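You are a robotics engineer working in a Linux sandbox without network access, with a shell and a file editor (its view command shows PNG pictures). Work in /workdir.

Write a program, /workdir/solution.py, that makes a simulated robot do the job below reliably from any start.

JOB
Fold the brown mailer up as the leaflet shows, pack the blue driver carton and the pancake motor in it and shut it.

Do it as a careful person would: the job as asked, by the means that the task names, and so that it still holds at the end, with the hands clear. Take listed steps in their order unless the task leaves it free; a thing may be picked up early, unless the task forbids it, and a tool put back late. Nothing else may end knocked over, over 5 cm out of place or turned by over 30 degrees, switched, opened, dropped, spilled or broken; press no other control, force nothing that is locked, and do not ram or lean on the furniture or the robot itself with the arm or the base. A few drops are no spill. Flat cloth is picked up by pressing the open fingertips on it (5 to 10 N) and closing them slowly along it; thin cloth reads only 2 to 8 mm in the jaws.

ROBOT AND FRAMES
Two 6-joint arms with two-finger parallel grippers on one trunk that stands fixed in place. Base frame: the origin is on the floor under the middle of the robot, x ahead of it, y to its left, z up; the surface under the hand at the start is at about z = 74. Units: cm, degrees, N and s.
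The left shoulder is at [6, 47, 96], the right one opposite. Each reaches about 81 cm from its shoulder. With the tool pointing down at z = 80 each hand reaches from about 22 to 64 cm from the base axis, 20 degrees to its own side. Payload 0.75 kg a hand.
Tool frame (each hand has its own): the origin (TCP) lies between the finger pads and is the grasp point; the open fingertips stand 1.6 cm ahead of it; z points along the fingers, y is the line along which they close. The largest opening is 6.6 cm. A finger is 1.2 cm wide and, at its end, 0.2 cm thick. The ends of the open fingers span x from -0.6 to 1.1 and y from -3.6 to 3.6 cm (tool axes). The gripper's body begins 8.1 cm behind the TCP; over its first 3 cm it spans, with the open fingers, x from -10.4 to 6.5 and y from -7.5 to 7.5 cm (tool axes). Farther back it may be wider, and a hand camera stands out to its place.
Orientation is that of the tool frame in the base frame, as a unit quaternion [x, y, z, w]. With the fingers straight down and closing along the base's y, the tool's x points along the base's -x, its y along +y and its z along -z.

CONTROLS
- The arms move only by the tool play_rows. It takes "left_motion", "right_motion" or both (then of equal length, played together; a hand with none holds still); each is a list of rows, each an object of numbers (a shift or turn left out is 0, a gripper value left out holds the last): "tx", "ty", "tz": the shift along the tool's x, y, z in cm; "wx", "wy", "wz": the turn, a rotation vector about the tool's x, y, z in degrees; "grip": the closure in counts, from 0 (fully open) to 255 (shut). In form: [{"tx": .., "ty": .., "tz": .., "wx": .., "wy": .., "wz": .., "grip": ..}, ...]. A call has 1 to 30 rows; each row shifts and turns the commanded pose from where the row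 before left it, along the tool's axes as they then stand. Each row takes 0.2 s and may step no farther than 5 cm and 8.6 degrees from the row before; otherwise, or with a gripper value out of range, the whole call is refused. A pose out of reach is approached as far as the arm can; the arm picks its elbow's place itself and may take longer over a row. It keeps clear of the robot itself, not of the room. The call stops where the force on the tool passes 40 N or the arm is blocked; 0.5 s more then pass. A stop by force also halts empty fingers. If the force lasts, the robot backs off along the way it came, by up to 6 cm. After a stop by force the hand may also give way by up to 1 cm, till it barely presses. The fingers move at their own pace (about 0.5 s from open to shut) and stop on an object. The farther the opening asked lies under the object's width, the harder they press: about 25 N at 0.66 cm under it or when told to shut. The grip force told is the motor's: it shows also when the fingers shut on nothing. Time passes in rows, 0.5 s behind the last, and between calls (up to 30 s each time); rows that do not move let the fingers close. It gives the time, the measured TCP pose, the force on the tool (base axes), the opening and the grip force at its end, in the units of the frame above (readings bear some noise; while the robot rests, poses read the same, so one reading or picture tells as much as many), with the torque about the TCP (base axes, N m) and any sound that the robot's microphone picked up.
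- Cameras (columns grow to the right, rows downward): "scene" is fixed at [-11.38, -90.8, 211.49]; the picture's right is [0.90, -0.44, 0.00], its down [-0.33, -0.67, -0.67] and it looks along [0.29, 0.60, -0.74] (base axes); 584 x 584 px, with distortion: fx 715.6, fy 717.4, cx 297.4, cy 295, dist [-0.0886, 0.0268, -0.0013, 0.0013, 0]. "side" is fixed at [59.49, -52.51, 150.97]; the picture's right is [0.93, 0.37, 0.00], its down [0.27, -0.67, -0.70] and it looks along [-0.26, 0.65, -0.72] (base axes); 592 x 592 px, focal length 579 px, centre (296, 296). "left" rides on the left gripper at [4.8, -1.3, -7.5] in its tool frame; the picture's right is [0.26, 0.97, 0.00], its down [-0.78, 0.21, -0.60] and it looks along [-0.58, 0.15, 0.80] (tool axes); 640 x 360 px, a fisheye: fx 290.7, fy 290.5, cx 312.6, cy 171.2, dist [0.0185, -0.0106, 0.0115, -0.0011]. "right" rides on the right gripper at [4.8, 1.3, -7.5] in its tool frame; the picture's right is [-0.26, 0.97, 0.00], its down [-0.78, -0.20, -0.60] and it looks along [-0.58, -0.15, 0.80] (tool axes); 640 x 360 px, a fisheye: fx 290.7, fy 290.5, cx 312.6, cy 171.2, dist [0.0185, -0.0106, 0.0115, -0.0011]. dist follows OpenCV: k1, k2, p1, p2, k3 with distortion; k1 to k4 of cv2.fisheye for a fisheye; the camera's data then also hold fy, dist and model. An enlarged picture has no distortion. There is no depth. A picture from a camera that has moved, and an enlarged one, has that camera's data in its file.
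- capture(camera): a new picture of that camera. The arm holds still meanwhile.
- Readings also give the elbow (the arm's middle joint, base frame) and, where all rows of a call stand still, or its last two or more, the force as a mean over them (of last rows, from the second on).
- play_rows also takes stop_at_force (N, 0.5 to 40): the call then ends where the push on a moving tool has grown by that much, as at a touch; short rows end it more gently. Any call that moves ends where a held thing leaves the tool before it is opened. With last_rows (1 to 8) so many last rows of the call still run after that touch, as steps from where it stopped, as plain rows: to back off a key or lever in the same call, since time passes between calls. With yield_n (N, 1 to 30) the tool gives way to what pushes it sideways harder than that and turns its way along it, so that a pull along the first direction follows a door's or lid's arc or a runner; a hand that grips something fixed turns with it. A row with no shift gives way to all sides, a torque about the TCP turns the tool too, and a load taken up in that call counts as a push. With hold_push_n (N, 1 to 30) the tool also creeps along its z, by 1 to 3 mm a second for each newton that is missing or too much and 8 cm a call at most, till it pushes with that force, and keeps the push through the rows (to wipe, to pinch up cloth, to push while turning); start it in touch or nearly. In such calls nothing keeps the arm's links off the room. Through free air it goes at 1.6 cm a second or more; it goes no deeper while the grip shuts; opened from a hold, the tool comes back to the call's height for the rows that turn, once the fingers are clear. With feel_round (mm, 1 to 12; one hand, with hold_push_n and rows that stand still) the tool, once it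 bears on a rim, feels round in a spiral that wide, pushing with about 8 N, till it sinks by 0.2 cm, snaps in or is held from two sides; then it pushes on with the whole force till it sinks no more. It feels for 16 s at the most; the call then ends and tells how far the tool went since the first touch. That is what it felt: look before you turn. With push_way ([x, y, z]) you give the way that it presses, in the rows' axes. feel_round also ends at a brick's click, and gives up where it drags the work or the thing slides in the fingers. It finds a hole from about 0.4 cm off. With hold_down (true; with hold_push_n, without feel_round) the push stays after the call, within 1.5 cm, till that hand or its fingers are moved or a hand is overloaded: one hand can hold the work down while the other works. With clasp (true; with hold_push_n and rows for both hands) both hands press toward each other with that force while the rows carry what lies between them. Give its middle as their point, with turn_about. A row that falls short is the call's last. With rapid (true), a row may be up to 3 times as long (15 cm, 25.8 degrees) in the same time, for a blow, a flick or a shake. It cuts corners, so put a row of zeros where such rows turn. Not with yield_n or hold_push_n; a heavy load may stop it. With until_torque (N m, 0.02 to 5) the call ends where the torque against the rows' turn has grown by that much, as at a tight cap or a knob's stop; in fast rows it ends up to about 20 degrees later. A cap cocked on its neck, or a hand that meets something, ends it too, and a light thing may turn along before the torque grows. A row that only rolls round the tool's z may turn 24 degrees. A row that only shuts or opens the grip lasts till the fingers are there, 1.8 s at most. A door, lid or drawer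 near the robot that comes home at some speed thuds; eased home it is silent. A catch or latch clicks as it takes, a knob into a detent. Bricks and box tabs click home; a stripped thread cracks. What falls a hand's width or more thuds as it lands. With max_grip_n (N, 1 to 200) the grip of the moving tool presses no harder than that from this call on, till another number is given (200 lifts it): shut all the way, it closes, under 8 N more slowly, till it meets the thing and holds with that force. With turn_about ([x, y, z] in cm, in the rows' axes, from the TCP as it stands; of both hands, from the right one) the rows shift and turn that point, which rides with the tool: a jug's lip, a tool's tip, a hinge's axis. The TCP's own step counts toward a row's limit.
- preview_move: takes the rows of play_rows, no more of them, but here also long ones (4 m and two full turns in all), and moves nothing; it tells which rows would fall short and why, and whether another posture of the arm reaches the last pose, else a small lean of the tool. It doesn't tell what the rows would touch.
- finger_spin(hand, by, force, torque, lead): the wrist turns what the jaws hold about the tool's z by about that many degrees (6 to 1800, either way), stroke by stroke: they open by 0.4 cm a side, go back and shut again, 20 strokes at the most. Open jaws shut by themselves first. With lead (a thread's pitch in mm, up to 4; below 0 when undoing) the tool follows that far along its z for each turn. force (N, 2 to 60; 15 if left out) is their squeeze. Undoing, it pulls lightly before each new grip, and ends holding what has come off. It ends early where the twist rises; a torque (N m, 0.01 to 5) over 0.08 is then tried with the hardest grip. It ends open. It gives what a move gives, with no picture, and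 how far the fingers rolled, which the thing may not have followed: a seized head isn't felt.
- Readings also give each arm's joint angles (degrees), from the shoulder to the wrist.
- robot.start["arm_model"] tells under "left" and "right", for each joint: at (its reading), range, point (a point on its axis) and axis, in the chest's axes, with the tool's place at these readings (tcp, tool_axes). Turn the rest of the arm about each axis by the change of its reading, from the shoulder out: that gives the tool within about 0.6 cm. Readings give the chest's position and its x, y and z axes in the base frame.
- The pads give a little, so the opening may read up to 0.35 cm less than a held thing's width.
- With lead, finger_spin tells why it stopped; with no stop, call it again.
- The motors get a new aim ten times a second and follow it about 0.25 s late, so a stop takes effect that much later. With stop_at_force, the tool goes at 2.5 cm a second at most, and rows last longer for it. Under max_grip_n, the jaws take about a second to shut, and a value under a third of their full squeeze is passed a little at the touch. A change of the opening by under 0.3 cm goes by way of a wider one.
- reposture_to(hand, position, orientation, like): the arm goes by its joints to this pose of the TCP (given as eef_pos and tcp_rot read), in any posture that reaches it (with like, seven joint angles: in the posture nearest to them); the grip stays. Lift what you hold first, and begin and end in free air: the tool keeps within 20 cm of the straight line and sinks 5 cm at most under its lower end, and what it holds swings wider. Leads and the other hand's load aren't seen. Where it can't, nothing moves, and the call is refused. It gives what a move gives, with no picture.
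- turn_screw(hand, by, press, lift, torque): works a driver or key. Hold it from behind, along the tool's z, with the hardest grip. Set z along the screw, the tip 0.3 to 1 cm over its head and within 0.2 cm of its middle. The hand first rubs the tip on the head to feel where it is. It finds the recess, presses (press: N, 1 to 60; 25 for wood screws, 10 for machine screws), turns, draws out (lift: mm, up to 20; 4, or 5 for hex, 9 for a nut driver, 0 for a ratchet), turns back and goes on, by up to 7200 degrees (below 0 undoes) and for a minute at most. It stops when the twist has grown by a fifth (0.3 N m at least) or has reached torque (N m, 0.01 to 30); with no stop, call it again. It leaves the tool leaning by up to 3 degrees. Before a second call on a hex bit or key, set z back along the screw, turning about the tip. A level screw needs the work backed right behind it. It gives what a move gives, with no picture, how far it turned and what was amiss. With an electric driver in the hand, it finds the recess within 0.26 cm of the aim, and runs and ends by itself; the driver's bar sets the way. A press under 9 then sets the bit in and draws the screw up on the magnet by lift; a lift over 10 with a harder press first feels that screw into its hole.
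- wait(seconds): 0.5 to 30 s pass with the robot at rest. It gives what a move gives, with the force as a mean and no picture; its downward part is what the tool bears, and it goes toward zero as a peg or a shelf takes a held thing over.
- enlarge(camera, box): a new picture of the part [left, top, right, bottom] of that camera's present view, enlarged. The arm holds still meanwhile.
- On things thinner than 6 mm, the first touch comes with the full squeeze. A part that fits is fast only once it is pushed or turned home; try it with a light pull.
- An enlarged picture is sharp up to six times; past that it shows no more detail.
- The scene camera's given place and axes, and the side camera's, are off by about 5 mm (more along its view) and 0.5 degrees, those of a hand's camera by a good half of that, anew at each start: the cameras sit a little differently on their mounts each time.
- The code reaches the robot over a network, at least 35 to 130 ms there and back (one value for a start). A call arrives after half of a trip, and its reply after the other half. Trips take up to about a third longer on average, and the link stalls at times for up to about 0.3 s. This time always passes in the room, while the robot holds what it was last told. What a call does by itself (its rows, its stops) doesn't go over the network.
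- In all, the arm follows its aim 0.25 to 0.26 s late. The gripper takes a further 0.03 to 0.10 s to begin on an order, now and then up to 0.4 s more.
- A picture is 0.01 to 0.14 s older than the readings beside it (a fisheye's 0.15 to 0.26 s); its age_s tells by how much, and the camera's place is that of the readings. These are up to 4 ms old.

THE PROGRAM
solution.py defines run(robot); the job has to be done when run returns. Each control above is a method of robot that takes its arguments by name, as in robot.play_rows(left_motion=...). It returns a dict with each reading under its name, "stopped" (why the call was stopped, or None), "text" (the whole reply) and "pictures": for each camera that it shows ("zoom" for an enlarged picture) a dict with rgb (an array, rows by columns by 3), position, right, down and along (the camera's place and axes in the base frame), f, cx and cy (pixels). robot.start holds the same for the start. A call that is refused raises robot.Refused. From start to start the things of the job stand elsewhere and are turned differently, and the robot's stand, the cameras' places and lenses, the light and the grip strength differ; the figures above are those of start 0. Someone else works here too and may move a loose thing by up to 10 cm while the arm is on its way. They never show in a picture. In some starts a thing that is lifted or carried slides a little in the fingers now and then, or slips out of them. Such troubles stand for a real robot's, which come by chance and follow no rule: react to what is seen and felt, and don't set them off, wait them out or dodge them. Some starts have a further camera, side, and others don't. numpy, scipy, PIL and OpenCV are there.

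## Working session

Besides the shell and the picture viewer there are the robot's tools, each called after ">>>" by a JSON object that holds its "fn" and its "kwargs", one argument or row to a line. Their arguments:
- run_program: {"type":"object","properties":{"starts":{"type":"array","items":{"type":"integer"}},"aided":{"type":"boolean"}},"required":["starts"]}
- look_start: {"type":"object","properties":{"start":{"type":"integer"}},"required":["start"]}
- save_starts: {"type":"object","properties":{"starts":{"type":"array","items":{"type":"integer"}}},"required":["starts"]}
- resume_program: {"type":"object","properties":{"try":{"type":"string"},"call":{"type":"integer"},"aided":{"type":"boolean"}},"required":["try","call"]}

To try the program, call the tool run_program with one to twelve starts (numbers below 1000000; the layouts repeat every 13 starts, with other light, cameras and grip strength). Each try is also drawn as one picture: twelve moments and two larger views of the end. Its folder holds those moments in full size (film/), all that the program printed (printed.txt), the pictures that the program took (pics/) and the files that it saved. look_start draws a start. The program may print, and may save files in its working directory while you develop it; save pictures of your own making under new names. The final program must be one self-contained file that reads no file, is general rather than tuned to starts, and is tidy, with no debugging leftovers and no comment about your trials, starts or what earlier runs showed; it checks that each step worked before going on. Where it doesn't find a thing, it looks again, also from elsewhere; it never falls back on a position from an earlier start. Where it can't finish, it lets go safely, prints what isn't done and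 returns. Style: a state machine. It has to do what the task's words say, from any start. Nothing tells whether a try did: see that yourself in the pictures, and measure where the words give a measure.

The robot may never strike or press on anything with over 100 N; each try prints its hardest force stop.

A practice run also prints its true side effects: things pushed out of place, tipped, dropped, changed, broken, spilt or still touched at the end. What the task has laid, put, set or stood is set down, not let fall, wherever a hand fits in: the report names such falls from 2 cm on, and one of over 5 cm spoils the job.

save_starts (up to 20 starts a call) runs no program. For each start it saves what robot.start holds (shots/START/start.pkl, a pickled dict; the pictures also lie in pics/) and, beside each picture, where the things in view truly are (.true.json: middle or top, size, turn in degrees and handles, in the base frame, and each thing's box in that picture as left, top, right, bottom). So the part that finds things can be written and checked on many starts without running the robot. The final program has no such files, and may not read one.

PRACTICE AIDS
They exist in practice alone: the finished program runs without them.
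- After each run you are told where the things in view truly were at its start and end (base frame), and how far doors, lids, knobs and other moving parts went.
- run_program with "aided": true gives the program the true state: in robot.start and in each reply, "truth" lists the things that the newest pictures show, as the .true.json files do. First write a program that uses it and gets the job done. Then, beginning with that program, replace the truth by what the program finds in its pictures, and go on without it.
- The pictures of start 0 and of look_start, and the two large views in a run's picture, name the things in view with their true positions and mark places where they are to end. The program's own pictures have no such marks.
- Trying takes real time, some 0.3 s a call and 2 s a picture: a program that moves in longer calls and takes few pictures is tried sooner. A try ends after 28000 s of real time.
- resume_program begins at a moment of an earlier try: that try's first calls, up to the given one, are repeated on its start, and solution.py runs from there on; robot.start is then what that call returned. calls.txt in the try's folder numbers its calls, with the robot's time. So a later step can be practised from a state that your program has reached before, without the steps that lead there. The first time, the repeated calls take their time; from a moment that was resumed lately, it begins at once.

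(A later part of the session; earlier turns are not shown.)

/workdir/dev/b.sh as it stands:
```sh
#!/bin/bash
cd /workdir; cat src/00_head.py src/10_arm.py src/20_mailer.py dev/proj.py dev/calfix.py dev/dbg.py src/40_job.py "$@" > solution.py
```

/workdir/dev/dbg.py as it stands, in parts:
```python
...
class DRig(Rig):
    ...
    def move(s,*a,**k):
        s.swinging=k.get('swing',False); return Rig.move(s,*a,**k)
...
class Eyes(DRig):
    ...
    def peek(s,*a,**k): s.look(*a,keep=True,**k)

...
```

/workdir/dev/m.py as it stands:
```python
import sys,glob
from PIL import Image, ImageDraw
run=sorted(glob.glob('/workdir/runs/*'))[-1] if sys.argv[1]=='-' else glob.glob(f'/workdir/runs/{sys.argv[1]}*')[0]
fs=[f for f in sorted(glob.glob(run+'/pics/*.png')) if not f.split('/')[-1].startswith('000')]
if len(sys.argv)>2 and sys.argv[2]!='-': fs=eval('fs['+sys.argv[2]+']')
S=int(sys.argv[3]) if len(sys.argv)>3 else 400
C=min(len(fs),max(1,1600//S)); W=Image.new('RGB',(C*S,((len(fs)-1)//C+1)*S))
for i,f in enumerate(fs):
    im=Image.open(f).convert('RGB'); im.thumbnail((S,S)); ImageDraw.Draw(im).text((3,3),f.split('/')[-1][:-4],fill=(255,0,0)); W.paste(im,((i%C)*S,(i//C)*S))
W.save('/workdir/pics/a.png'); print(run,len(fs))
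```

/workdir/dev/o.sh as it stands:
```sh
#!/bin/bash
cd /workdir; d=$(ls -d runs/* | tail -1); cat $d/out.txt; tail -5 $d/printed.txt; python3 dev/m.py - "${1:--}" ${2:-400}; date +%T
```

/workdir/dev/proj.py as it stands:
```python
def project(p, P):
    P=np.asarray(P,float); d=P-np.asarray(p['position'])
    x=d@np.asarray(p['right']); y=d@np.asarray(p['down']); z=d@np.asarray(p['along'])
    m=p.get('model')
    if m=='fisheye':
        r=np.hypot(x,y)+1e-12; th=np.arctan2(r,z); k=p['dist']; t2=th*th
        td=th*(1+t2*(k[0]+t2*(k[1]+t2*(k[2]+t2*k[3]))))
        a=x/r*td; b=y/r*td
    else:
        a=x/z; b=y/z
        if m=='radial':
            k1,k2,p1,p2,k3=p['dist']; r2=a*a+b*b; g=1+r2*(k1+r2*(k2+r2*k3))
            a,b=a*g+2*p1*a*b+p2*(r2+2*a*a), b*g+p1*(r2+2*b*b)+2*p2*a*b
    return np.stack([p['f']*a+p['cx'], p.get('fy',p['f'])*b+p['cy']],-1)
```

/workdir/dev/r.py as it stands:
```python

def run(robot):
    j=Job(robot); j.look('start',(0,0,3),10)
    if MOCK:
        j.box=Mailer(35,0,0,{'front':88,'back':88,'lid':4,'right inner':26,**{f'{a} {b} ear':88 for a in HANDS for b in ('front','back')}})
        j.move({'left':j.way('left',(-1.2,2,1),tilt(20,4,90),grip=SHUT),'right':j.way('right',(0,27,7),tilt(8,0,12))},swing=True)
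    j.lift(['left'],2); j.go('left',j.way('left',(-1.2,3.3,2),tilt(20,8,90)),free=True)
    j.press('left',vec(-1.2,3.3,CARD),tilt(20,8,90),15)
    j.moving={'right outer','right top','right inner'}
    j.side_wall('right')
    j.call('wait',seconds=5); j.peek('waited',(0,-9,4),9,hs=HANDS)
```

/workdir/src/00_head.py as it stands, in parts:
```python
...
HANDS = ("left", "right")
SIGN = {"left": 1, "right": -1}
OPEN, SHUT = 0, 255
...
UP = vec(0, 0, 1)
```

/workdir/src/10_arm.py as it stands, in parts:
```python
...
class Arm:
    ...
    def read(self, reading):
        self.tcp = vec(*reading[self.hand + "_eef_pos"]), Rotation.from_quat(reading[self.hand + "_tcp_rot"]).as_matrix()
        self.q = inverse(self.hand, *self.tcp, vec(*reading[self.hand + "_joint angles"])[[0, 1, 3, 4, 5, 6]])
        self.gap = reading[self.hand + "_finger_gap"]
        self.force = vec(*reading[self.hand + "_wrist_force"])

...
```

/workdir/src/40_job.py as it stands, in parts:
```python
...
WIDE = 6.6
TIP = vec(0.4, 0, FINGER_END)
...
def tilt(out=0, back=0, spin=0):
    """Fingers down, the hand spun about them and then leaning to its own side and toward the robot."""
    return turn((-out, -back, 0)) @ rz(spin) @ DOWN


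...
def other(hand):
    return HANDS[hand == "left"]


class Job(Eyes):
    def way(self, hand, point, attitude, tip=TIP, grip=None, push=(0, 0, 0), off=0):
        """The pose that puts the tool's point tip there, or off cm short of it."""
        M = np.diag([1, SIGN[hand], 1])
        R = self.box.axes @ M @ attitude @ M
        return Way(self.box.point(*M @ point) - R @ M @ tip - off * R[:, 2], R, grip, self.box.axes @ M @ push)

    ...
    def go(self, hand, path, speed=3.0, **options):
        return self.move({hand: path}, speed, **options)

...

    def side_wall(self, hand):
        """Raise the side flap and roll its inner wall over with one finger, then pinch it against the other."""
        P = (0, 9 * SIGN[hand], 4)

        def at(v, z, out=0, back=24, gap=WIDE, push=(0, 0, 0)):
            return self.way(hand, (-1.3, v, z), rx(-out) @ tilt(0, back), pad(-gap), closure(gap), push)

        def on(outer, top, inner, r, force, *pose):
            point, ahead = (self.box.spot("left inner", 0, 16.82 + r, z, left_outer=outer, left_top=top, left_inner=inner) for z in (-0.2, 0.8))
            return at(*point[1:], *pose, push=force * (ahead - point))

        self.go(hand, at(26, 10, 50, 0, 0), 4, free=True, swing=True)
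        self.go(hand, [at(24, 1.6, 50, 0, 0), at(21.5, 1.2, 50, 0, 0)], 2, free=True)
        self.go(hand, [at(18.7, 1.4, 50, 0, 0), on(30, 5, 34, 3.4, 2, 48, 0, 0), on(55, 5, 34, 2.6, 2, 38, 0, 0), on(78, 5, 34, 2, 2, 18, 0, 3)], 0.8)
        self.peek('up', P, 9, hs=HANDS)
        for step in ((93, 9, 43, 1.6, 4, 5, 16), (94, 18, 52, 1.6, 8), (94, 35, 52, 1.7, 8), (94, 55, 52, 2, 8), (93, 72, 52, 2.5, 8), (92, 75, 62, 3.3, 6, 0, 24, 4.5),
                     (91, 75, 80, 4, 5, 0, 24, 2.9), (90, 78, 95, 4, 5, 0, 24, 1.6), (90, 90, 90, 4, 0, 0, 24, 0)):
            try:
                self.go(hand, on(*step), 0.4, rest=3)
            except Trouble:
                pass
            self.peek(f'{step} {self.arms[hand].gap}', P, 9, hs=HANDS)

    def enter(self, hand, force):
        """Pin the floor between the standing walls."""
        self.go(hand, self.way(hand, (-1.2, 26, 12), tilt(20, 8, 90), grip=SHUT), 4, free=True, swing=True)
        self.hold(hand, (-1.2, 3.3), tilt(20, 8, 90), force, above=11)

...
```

```bash
cd /workdir && python3 - <<'EOF'
s=open('src/40_job.py').read()
s=s.replace("[at(18.7, 1.4, 50, 0, 0), on(30, 5, 34, 3.4, 2, 48, 0, 0), on(55, 5, 34, 2.6, 2, 38, 0, 0), on(78, 5, 34, 2, 2, 18, 0, 3)], 0.8)\n        self.peek('up', P, 9, hs=HANDS)",
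"[at(18.2, 1.4, 50, 0, 0), on(22, 5, 34, 1.3, 2, 50, 0, 0), on(40, 5, 34, 1.3, 2, 45, 0, 0), on(58, 5, 34, 1.3, 2, 35, 0, 0)], 0.8)\n        self.peek('half', P, 9, hs=HANDS)\n        self.go(hand, on(78, 5, 34, 1.4, 2, 18, 0, 3), 0.8)\n        self.peek('up', P, 9, hs=HANDS)")
s=s.replace("(93, 9, 43, 1.6, 4, 5, 16), (94, 18, 52, 1.6, 8), (94, 35, 52, 1.7, 8), (94, 55, 52, 2, 8), (93, 72, 52, 2.5, 8)","(93, 9, 43, 1.5, 4, 5, 16), (94, 18, 52, 1.6, 8), (94, 35, 52, 1.9, 8), (94, 55, 52, 2.3, 8), (93, 72, 52, 2.8, 8)")
open('src/40_job.py','w').write(s)
EOF
dev/b.sh dev/r.py
```

```text
(no output)
```

>>> {"fn": "resume_program", "kwargs": {
  "try": "061_start7",
  "call": 176,
  "aided": true
}}

```text
start 7: the program ran to its end; ended at 387 s after 31 calls; force stops 0; side effects: spares box is still touched; spares box right side is still touched; spares box right inner is still touched; picture: runs/067_start7/film.png
truly, at the start (base frame, cm): brown mailer middle [30.1, 9.2, 74.1], turned -80.0 degrees; blue driver carton middle [46.9, 43.0, 74.9], turned -20.0 degrees; brown mailer inside top [30.5, 9.3, 74.3], turned -80.0 degrees; pancake motor middle [35.3, -25.2, 74.9], turned -84.0 degrees; brown mailer left lid wing middle [45.8, 23.3, 74.1], turned to 0.0 degrees (shut 90.0, open 0.0); brown mailer right outer wall middle [32.4, -3.6, 74.1], turned to -0.0 degrees (shut 90.0, open 0.0); brown mailer right front ear middle [23.5, -4.3, 74.1], turned to -0.0 degrees (shut 90.0, open 0.0); brown mailer right wall top middle [33.0, -7.0, 74.1], turned to 0.0 degrees (shut 90.0, open 0.0); brown mailer left back ear middle [36.7, 22.7, 74.1], turned to 0.0 degrees (shut 90.0, open 0.0); brown mailer right inner wall middle [33.7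, -10.4, 74.1], turned to 0.0 degrees (shut 90.0, open 0.0); brown mailer front wall middle [21.2, 7.6, 74.1], turned to 0.0 degrees (shut 90.0, open 0.0); brown mailer right back ear middle [41.0, -1.1, 74.1], turned to 0.0 degrees (shut 90.0, open 0.0); brown mailer left inner wall middle [26.5, 28.8, 74.1], turned to 0.0 degrees (shut 90.0, open 0.0); brown mailer left wall top middle [27.2, 25.4, 74.1], turned to 0.0 degrees (shut 90.0, open 0.0); brown mailer back wall middle [39.0, 10.8, 74.1], turned to -0.0 degrees (shut 90.0, open 0.0); brown mailer left outer wall middle [27.8, 22.0, 74.1], turned to -0.0 degrees (shut 90.0, open 0.0)
truly, at the end (base frame, cm): brown mailer middle [35.4, 1.2, 74.1], turned -88.0 degrees; blue driver carton middle [46.9, 43.0, 74.9], turned -20.0 degrees; brown mailer inside top [35.8, 1.2, 74.3], turned -88.0 degrees; pancake motor middle [35.1, -42.9, 74.9], turned -84.0 degrees; brown mailer right inner wall middle [35.7, -7.8, 77.8], turned to 122.1 degrees (shut 90.0, open 0.0); brown mailer right outer wall middle [35.7, -8.6, 77.3], turned to 90.4 degrees (shut 90.0, open 0.0); brown mailer right wall top middle [35.7, -8.3, 80.7], turned to 52.7 degrees (shut 90.0, open 0.0); brown mailer right front ear middle [31.9, -8.4, 77.5], turned to 90.0 degrees (shut 90.0, open 0.0); brown mailer right back ear middle [39.5, -8.2, 77.5], turned to 90.0 degrees (shut 90.0, open 0.0); brown mailer left front ear middle [31.4, 10.6, 77.5], turned to 89.4 degrees (shut 90.0, open 0.0); brown mailer front wall middle [29.1, 1.0, 77.2], turned to 81.1 degrees (shut 90.0, open 0.0); brown mailer left back ear middle [39.0, 10.9, 77.5], turned to 86.3 degrees (shut 90.0, open 0.0); brown mailer back wall middle [41.8, 1.4, 77.3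], turned to 81.1 degrees (shut 90.0, open 0.0); brown mailer left outer wall middle [35.1, 14.2, 74.2], turned to 0.2 degrees (shut 90.0, open 0.0); brown mailer right lid wing middle [43.1, -9.7, 86.2], turned to 1.4 degrees (shut 90.0, open 0.0); brown mailer left wall top middle [35.0, 17.7, 74.2], turned to -0.1 degrees (shut 90.0, open 0.0)
truly, parts that move: brown mailer left lid wing turns from 90 (shut) to 0 (open) degrees: 0 at the start, 0 to 1 on the way, 1 at the end; brown mailer right outer wall turns from 90 (shut) to 0 (open) degrees: -0 at the start, -0 to 91.6 on the way, 90.4 at the end; brown mailer right front ear turns from 90 (shut) to 0 (open) degrees: -0 at the start, -0 to 97.4 on the way, 90 at the end; brown mailer right wall top turns from 90 (shut) to 0 (open) degrees: 0 at the start, 0 to 52.7 on the way, 52.7 at the end; brown mailer left back ear turns from 90 (shut) to 0 (open) degrees: 0 at the start, 0 to 86.3 on the way, 86.3 at the end; brown mailer right inner wall turns from 90 (shut) to 0 (open) degrees: 0 at the start, 0 to 124.9 on the way, 122.1 at the end; brown mailer front wall turns from 90 (shut) to 0 (open) degrees: 0 at the start, 0 to 81.1 on the way, 81.1 at the end; brown mailer right back ear turns from 90 (shut) to 0 (open) degrees: 0 at the start, 0 to 95.8 on the way, 90 at the end
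```

```bash
cd /workdir && dev/o.sh - 400 | sed -E 's/\| l e=[^|]*//; s/Lbe=[^R]*//'
```

```text
[1 346s] start | box [35.4, 1.1, 74.1] 1.0 t0 B=78.4 F=79.5 Rbe=88.8 Rfe=90.5 Ri=25.4 Rw=1.5 Rt=0.9
[5 352s] pressed [-1.13  3.28  0.48] 
[9 360s] half | r e=[0.06 0.11 0.14] F=[ 1 -2 -5] | box [35.4, 1.3, 74.1] 1.0 t0 B=76.6 F=79.4 Rbe=88.8 Rfe=90.5 Ri=35.4 Ro=56.3 Rt=5.9
[11 362s] up | r e=[0.1  0.15 0.26] F=[-5 -6  4] | box [35.4, 1.3, 74.1] 1.0 t0 B=76.6 F=79.4 Rbe=88.8 Rfe=90.5 Ri=40.6 Ro=74.5 Rt=7.2
[13 365s] (93, 9, 43, 1.5, 4, 5, 16) 6.58 | r e=[-0.01  0.37  0.19] F=[-2 -5  5] | box [35.4, 1.3, 74.1] 1.0 t0 B=76.6 F=79.4 Rbe=90.8 Rfe=90.8 Ri=49.4 Ro=90.5 Rt=10.8
[15 367s] (94, 18, 52, 1.6, 8) 6.58 | r e=[-0.03  0.16 -0.2 ] F=[-2 -6  5] | box [35.4, 1.3, 74.1] 1.0 t0 B=76.6 F=79.4 Rbe=90.9 Rfe=90.7 Ri=73.2 Ro=90.5 Rt=13.7
[17 369s] (94, 35, 52, 1.9, 8) 6.58 | r e=[-0.01 -0.33 -0.42] F=[-2 -5  6] | box [35.4, 1.3, 74.1] 1.0 t0 B=76.6 F=79.3 Rbe=95.8 Rfe=97.4 Ri=97.5 Ro=91.6 Rt=13.5
[19 370s] (94, 55, 52, 2.3, 8) 6.59 | r e=[ 0.05 -0.57 -0.62] F=[-2 -3  5] | box [35.4, 1.3, 74.1] 1.0 t0 B=76.5 F=79.3 Rbe=89.4 Rfe=90.7 Ri=121.2 Ro=89.4 Rt=9.9
[21 373s] (93, 72, 52, 2.8, 8) 6.59 | r e=[ 0.13 -0.4  -0.33] F=[-3 -3  6] | box [35.4, 1.3, 74.1] 1.0 t0 B=76.8 F=79.2 Rbe=89.7 Rfe=90.7 Ri=124.9 Ro=90.1 Rt=12.8
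[23 375s] (92, 75, 62, 3.3, 6, 0, 24, 4.5) 4.54 | r e=[ 0.18 -0.23 -0.  ] F=[-3 -2  6] | box [35.4, 1.2, 74.1] 1.0 t0 B=77.2 F=79.2 Rbe=89.7 Rfe=90.0 Ri=124.6 Ro=90.1 Rt=15.9
[25 377s] (91, 75, 80, 4, 5, 0, 24, 2.9) 2.97 | r e=[0.19 0.28 0.51] F=[-3  0 11] | box [35.4, 1.1, 74.1] 1.0 t0 B=77.8 F=79.2 Rbe=89.6 Rfe=89.7 Ri=122.8 Ro=90.0 Rt=23.9
[27 379s] (90, 78, 95, 4, 5, 0, 24, 1.6) 2.32 | r e=[0.18 0.53 0.92] F=[ 4 12  2] | box [35.4, 1.1, 74.1] 1.0 t0 B=78.6 F=79.4 Rbe=89.6 Rfe=89.6 Ri=123.0 Ro=90.1 Rt=31.1
[29 381s] (90, 90, 90, 4, 0, 0, 24, 0) 1.88 | r e=[0.24 0.1  0.97] F=[ -9 -12  18] | box [35.4, 1.1, 74.1] 1.0 t0 B=79.7 F=79.9 Rbe=90.0 Rfe=89.9 Ri=123.8 Ro=90.4 Rt=37.4
[31 387s] waited | r e=[ 0.39 -0.27  0.62] F=[ -6 -10  17] | box [35.4, 1.2, 74.1] 2.0 t0 B=81.1 F=81.0 Rbe=90.0 Rfe=90.0 Ri=122.1 Ro=90.4 Rt=52.7
/workdir/runs/067_start7 14
23:31:48
```

```bash
cd /workdir && python3 - <<'EOF'
s=open('src/40_job.py').read()
a=s.index("        for step in ((93, 9"); b=s.index('    def enter')
s=s[:a]+'''        for step in ((9.3, 8.4, 5, 16, WIDE, (0, -3, 0)), (8.2, 8.25, 0, 24, WIDE, (0, -7, -2)), (7.2, 8.1, 0, 24, WIDE, (0, -8, -4)), (6.3, 7.5, 0, 24, WIDE, (0, -7, -5)),
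                     (5.6, 6.4, 0, 24, WIDE, (0, -5, -5)), (5.4, 5, 0, 24, WIDE, (0, -2, -5)), (5.8, 3.6, 0, 24, 4.6, (0, 1, -4)), (7, 2.6, 0, 24, 3.1, (0, 2, -3)),
                     (8.2, 2.3, 0, 24, 1.7), (9.2, 2.3, 0, 24, 0)):
            try:
                self.go(hand, at(*step), 0.4, rest=3)
            except Trouble:
                pass
            self.peek(f'{step[:2]} {self.arms[hand].gap}', P, 9, hs=HANDS)

'''+s[b:]
s=s.replace("        self.peek('half', P, 9, hs=HANDS)\n","")
open('src/40_job.py','w').write(s)
EOF
sed -i 's/tilt(20,8,90),15)/tilt(20,8,90),20)/' dev/r.py; dev/b.sh dev/r.py
```

```text
(no output)
```

>>> {"fn": "resume_program", "kwargs": {
  "try": "061_start7",
  "call": 176,
  "aided": true
}}

```text
start 7: the program ran to its end; ended at 388 s after 32 calls; force stops 0; side effects: spares box is still touched; spares box right side is still touched; spares box right inner is still touched; picture: runs/068_start7/film.png
truly, at the start (base frame, cm): brown mailer middle [30.1, 9.2, 74.1], turned -80.0 degrees; blue driver carton middle [46.9, 43.0, 74.9], turned -20.0 degrees; brown mailer inside top [30.5, 9.3, 74.3], turned -80.0 degrees; pancake motor middle [35.3, -25.2, 74.9], turned -84.0 degrees; brown mailer left lid wing middle [45.8, 23.3, 74.1], turned to 0.0 degrees (shut 90.0, open 0.0); brown mailer right outer wall middle [32.4, -3.6, 74.1], turned to -0.0 degrees (shut 90.0, open 0.0); brown mailer right front ear middle [23.5, -4.3, 74.1], turned to -0.0 degrees (shut 90.0, open 0.0); brown mailer right wall top middle [33.0, -7.0, 74.1], turned to 0.0 degrees (shut 90.0, open 0.0); brown mailer left back ear middle [36.7, 22.7, 74.1], turned to 0.0 degrees (shut 90.0, open 0.0); brown mailer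 right inner wall middle [33.7, -10.4, 74.1], turned to 0.0 degrees (shut 90.0, open 0.0); brown mailer front wall middle [21.2, 7.6, 74.1], turned to 0.0 degrees (shut 90.0, open 0.0); brown mailer right back ear middle [41.0, -1.1, 74.1], turned to 0.0 degrees (shut 90.0, open 0.0); brown mailer left inner wall middle [26.5, 28.8, 74.1], turned to 0.0 degrees (shut 90.0, open 0.0); brown mailer left wall top middle [27.2, 25.4, 74.1], turned to 0.0 degrees (shut 90.0, open 0.0); brown mailer back wall middle [39.0, 10.8, 74.1], turned to -0.0 degrees (shut 90.0, open 0.0); brown mailer left outer wall middle [27.8, 22.0, 74.1], turned to -0.0 degrees (shut 90.0, open 0.0)
truly, at the end (base frame, cm): brown mailer middle [35.4, 1.3, 74.1], turned -89.0 degrees; blue driver carton middle [46.9, 43.0, 74.9], turned -20.0 degrees; brown mailer inside top [35.7, 1.3, 74.3], turned -89.0 degrees; pancake motor middle [35.1, -42.9, 74.9], turned -84.0 degrees; brown mailer right inner wall middle [35.5, -6.7, 78.3], turned to 115.8 degrees (shut 90.0, open 0.0); brown mailer right wall top middle [35.5, -8.4, 80.7], turned to 35.6 degrees (shut 90.0, open 0.0); brown mailer right outer wall middle [35.5, -8.6, 77.3], turned to 89.6 degrees (shut 90.0, open 0.0); brown mailer right front ear middle [31.6, -8.3, 77.6], turned to 89.4 degrees (shut 90.0, open 0.0); brown mailer right back ear middle [39.5, -8.2, 77.7], turned to 89.5 degrees (shut 90.0, open 0.0); brown mailer left front ear middle [31.2, 10.7, 77.6], turned to 89.4 degrees (shut 90.0, open 0.0); brown mailer front wall middle [28.8, 1.2, 77.2], turned to 78.3 degrees (shut 90.0, open 0.0); brown mailer left back ear middle [39.2, 11.0, 77.7], turned to 86.3 degrees (shut 90.0, open 0.0); brown mailer back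 wall middle [41.9, 1.4, 77.2], turned to 77.7 degrees (shut 90.0, open 0.0); brown mailer left outer wall middle [35.1, 14.3, 74.2], turned to 0.0 degrees (shut 90.0, open 0.0); brown mailer right lid wing middle [43.6, -9.6, 86.1], turned to 1.4 degrees (shut 90.0, open 0.0); brown mailer left wall top middle [35.1, 17.8, 74.2], turned to -0.1 degrees (shut 90.0, open 0.0)
truly, parts that move: brown mailer left lid wing turns from 90 (shut) to 0 (open) degrees: 0 at the start, 0 to 1 on the way, 1 at the end; brown mailer right outer wall turns from 90 (shut) to 0 (open) degrees: -0 at the start, -0 to 94.9 on the way, 89.6 at the end; brown mailer right front ear turns from 90 (shut) to 0 (open) degrees: -0 at the start, -0 to 122.3 on the way, 89.4 at the end; brown mailer right wall top turns from 90 (shut) to 0 (open) degrees: 0 at the start, 0 to 35.6 on the way, 35.6 at the end; brown mailer left back ear turns from 90 (shut) to 0 (open) degrees: 0 at the start, 0 to 86.3 on the way, 86.3 at the end; brown mailer right inner wall turns from 90 (shut) to 0 (open) degrees: 0 at the start, 0 to 115.8 on the way, 115.8 at the end; brown mailer front wall turns from 90 (shut) to 0 (open) degrees: 0 at the start, 0 to 79.5 on the way, 78.3 at the end; brown mailer right back ear turns from 90 (shut) to 0 (open) degrees: 0 at the start, 0 to 109.6 on the way, 89.5 at the end
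```

```bash
cd /workdir && dev/o.sh - 400 | sed -E 's/\| l e=[^|]*//; s/Lbe=[^R]*//'
```

```text
[1 346s] start | box [35.4, 1.1, 74.1] 1.0 t0 B=78.4 F=79.5 Rbe=88.8 Rfe=90.5 Ri=25.4 Rw=1.5 Rt=0.9
[5 352s] pressed [-1.15  3.18  0.49] 
[10 362s] up | r e=[0.07 0.14 0.22] F=[-6 -6  4] | box [35.3, 1.3, 74.1] 1.0 t0 B=74.7 F=79.3 Rbe=88.8 Rfe=90.5 Ri=39.5 Ro=75.3 Rt=6.9
[12 365s] (9.3, 8.4) 6.59 | r e=[-0.18  0.3   0.11] F=[-3 -4  3] | box [35.3, 1.3, 74.1] 1.0 t0 B=74.7 F=79.3 Rbe=89.4 Rfe=90.5 Ri=34.2 Ro=89.4 Rt=5.2
[14 367s] (8.2, 8.25) 6.5 | r e=[-0.2   0.58  0.13] F=[ -3 -10   2] | box [35.3, 1.3, 74.1] 1.0 t0 B=74.7 F=78.9 Rbe=106.4 Rfe=118.2 Ri=42.6 Ro=94.4 Rt=10.8
[16 369s] (7.2, 8.1) 6.55 | r e=[-0.35  0.66  0.08] F=[ -2 -10   3] | box [35.3, 1.3, 74.1] 1.0 t0 B=74.6 F=78.8 Rbe=109.6 Rfe=122.3 Ri=52.8 Ro=94.9 Rt=14.1
[18 371s] (6.3, 7.5) 6.56 | r e=[-0.44  0.65 -0.06] F=[-2 -8  4] | box [35.3, 1.3, 74.1] 1.0 t0 B=74.6 F=78.8 Rbe=109.5 Rfe=122.0 Ri=61.1 Ro=94.8 Rt=22.5
[20 373s] (5.6, 6.4) 6.55 | r e=[-0.46  0.54 -0.13] F=[-3 -7  4] | box [35.3, 1.3, 74.1] 1.0 t0 B=74.6 F=78.8 Rbe=106.1 Rfe=117.3 Ri=77.7 Ro=94.3 Rt=24.1
[22 375s] (5.4, 5) 6.56 | r e=[-0.43  0.58  0.  ] F=[-4 -6  7] | box [35.3, 1.3, 74.1] 1.0 t0 B=74.5 F=78.9 Rbe=102.7 Rfe=107.7 Ri=94.8 Ro=93.5 Rt=22.0
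[24 377s] (5.8, 3.6) 4.62 | r e=[-0.25  0.25 -0.07] F=[-3 -4  6] | box [35.3, 1.3, 74.1] 1.0 t0 B=74.3 F=77.8 Rbe=89.4 Rfe=89.7 Ri=114.1 Ro=89.6 Rt=21.6
[26 379s] (7, 2.6) 3.63 | r e=[-0.21  0.62  0.86] F=[-3  1 19] | box [35.3, 1.3, 74.1] 1.0 t0 B=74.9 F=77.8 Rbe=89.4 Rfe=89.8 Ri=115.1 Ro=89.6 Rt=25.5
[28 381s] (8.2, 2.3) 3.41 | r e=[-0.22  0.99  1.14] F=[1 8 5] | box [35.3, 1.3, 74.1] 1.0 t0 B=75.4 F=77.8 Rbe=89.4 Rfe=89.7 Ri=114.8 Ro=89.5 Rt=27.7
[30 382s] (9.2, 2.3) 3.21 | r e=[-0.21  1.04  1.19] F=[1 7 4] | box [35.3, 1.3, 74.1] 1.0 t0 B=75.8 F=77.8 Rbe=89.4 Rfe=89.5 Ri=114.9 Ro=89.5 Rt=29.4
[32 388s] waited | r e=[-0.17  0.74  1.18] F=[-3  1  7] | box [35.3, 1.3, 74.1] 1.0 t0 B=77.7 F=78.3 Rbe=89.5 Rfe=89.4 Ri=115.8 Ro=89.6 Rt=35.5
/workdir/runs/068_start7 14
23:34:58
```

```bash
cd /workdir && python3 - <<'EOF'
s=open('src/40_job.py').read()
a=s.index('    def side_wall'); b=s.index('    def enter')
new='''    def side_wall(self, hand):
        """One hand raises the side flap and bears on its top, the other rolls the inner wall down till its tabs click."""
        P = (0, 9 * SIGN[hand], 4)
        roller = other(hand)

        def outside(v, z, out=58, down=0):
            return self.way(hand, (2.3, v, z), tilt(out, 6), grip=SHUT, push=-down * UP)

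        def inside(v, z, outward=0, down=0):
            return self.way(roller, (-1.5, -v, z), tilt(27, 8, 90), TIP + (0.5, 0, 0), push=(0, -outward, -down))

        self.go(hand, outside(26, 10, 50), 4, free=True, swing=True)
        self.go(hand, [outside(24, 1.6, 50), outside(21.5, 1.2, 50)], 2, free=True)
        self.go(hand, [outside(18.7, 1.4, 50), outside(17.4, 3.6, 55), outside(15.9, 5.9), outside(13.3, 7.9), outside(10, 9), outside(8, 8.3), outside(7.8, 7.2, down=5)], 0.8)
        self.peek('up', P, 9, hs=HANDS)
        self.go(roller, [self.way(roller, (-1.2, 3.3, z), tilt(20, 8, 90)) for z in (0.6, 4)] + [inside(0, 10), inside(4.5, 9.5)], 2, free=True)
        self.peek('over', P, 9, hs=HANDS)
        for a, b in (((8, 7.2, 58, 10), (4.5, 6.5, 0, 3)), ((8.2, 7.2, 58, 14), (5, 4.5, 1, 3)), ((8.2, 7.1, 58, 18), (6, 2.9, 2, 3)), ((8.2, 7, 58, 22), (7.3, 1.9, 4, 2)),
                     ((8.2, 6.9, 58, 24), (8.4, 1.5, 5, 1)), ((8.2, 6.8, 58, 24), (9, 1.4, 7, 1)), ((8.2, 6.6, 58, 28), (9, 1.4, 7, 1))):
            try:
                self.move({hand: outside(*a), roller: inside(*b)}, 0.4, rest=3)
            except Trouble:
                pass
            self.peek(f'{a} {b}', P, 9, hs=HANDS)

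'''
open('src/40_job.py','w').write(s[:a]+new+s[b:])
EOF
sed -i 's/tilt(20,8,90),20)/tilt(20,8,90),15)/' dev/r.py; dev/b.sh dev/r.py;  python3 dev/mock.py -v | grep -v '^\[' | tail -13
```

```text
5 press:505 [ 55  38  99  12  23 135] l rail-front 0.7
6 side_wall:700 [  9  16 132  77  50 -54] 
7 side_wall:701 [ 17  34 128  98  45 -73] r rail-table 0.9
8 side_wall:702 [ 35  32 117 108  42 -61] r rail-table 1.0
9 side_wall:704 [ 59  34  86  13  33 140] l rail-lid 0.7; l rail-left wing 0.7
10 side_wall:709 [ 59  38  87  14  29 138] [ 35  32 117 108  43 -61] 
11 side_wall:709 [ 59  40  86  15  27 138] [ 35  32 118 108  43 -61] 
12 side_wall:709 [ 60  44  83  15  26 138] [ 35  32 118 108  43 -61] 
13 side_wall:709 [ 61  47  79  13  27 140] [ 35  32 118 108  43 -61] 
14 side_wall:709 [ 61  49  76  12  28 142] [ 35  32 118 108  43 -62] l d405-front 0.7; hands 1.7
15 side_wall:709 [ 62  50  74  12  29 143] [ 35  32 118 108  43 -62] l d405-front 0.7; hands 1.4
16 side_wall:709 [ 62  50  74  12  29 143] [ 35  33 117 109  43 -62] l d405-front 0.7; hands 1.4
time 45 calls 17
```

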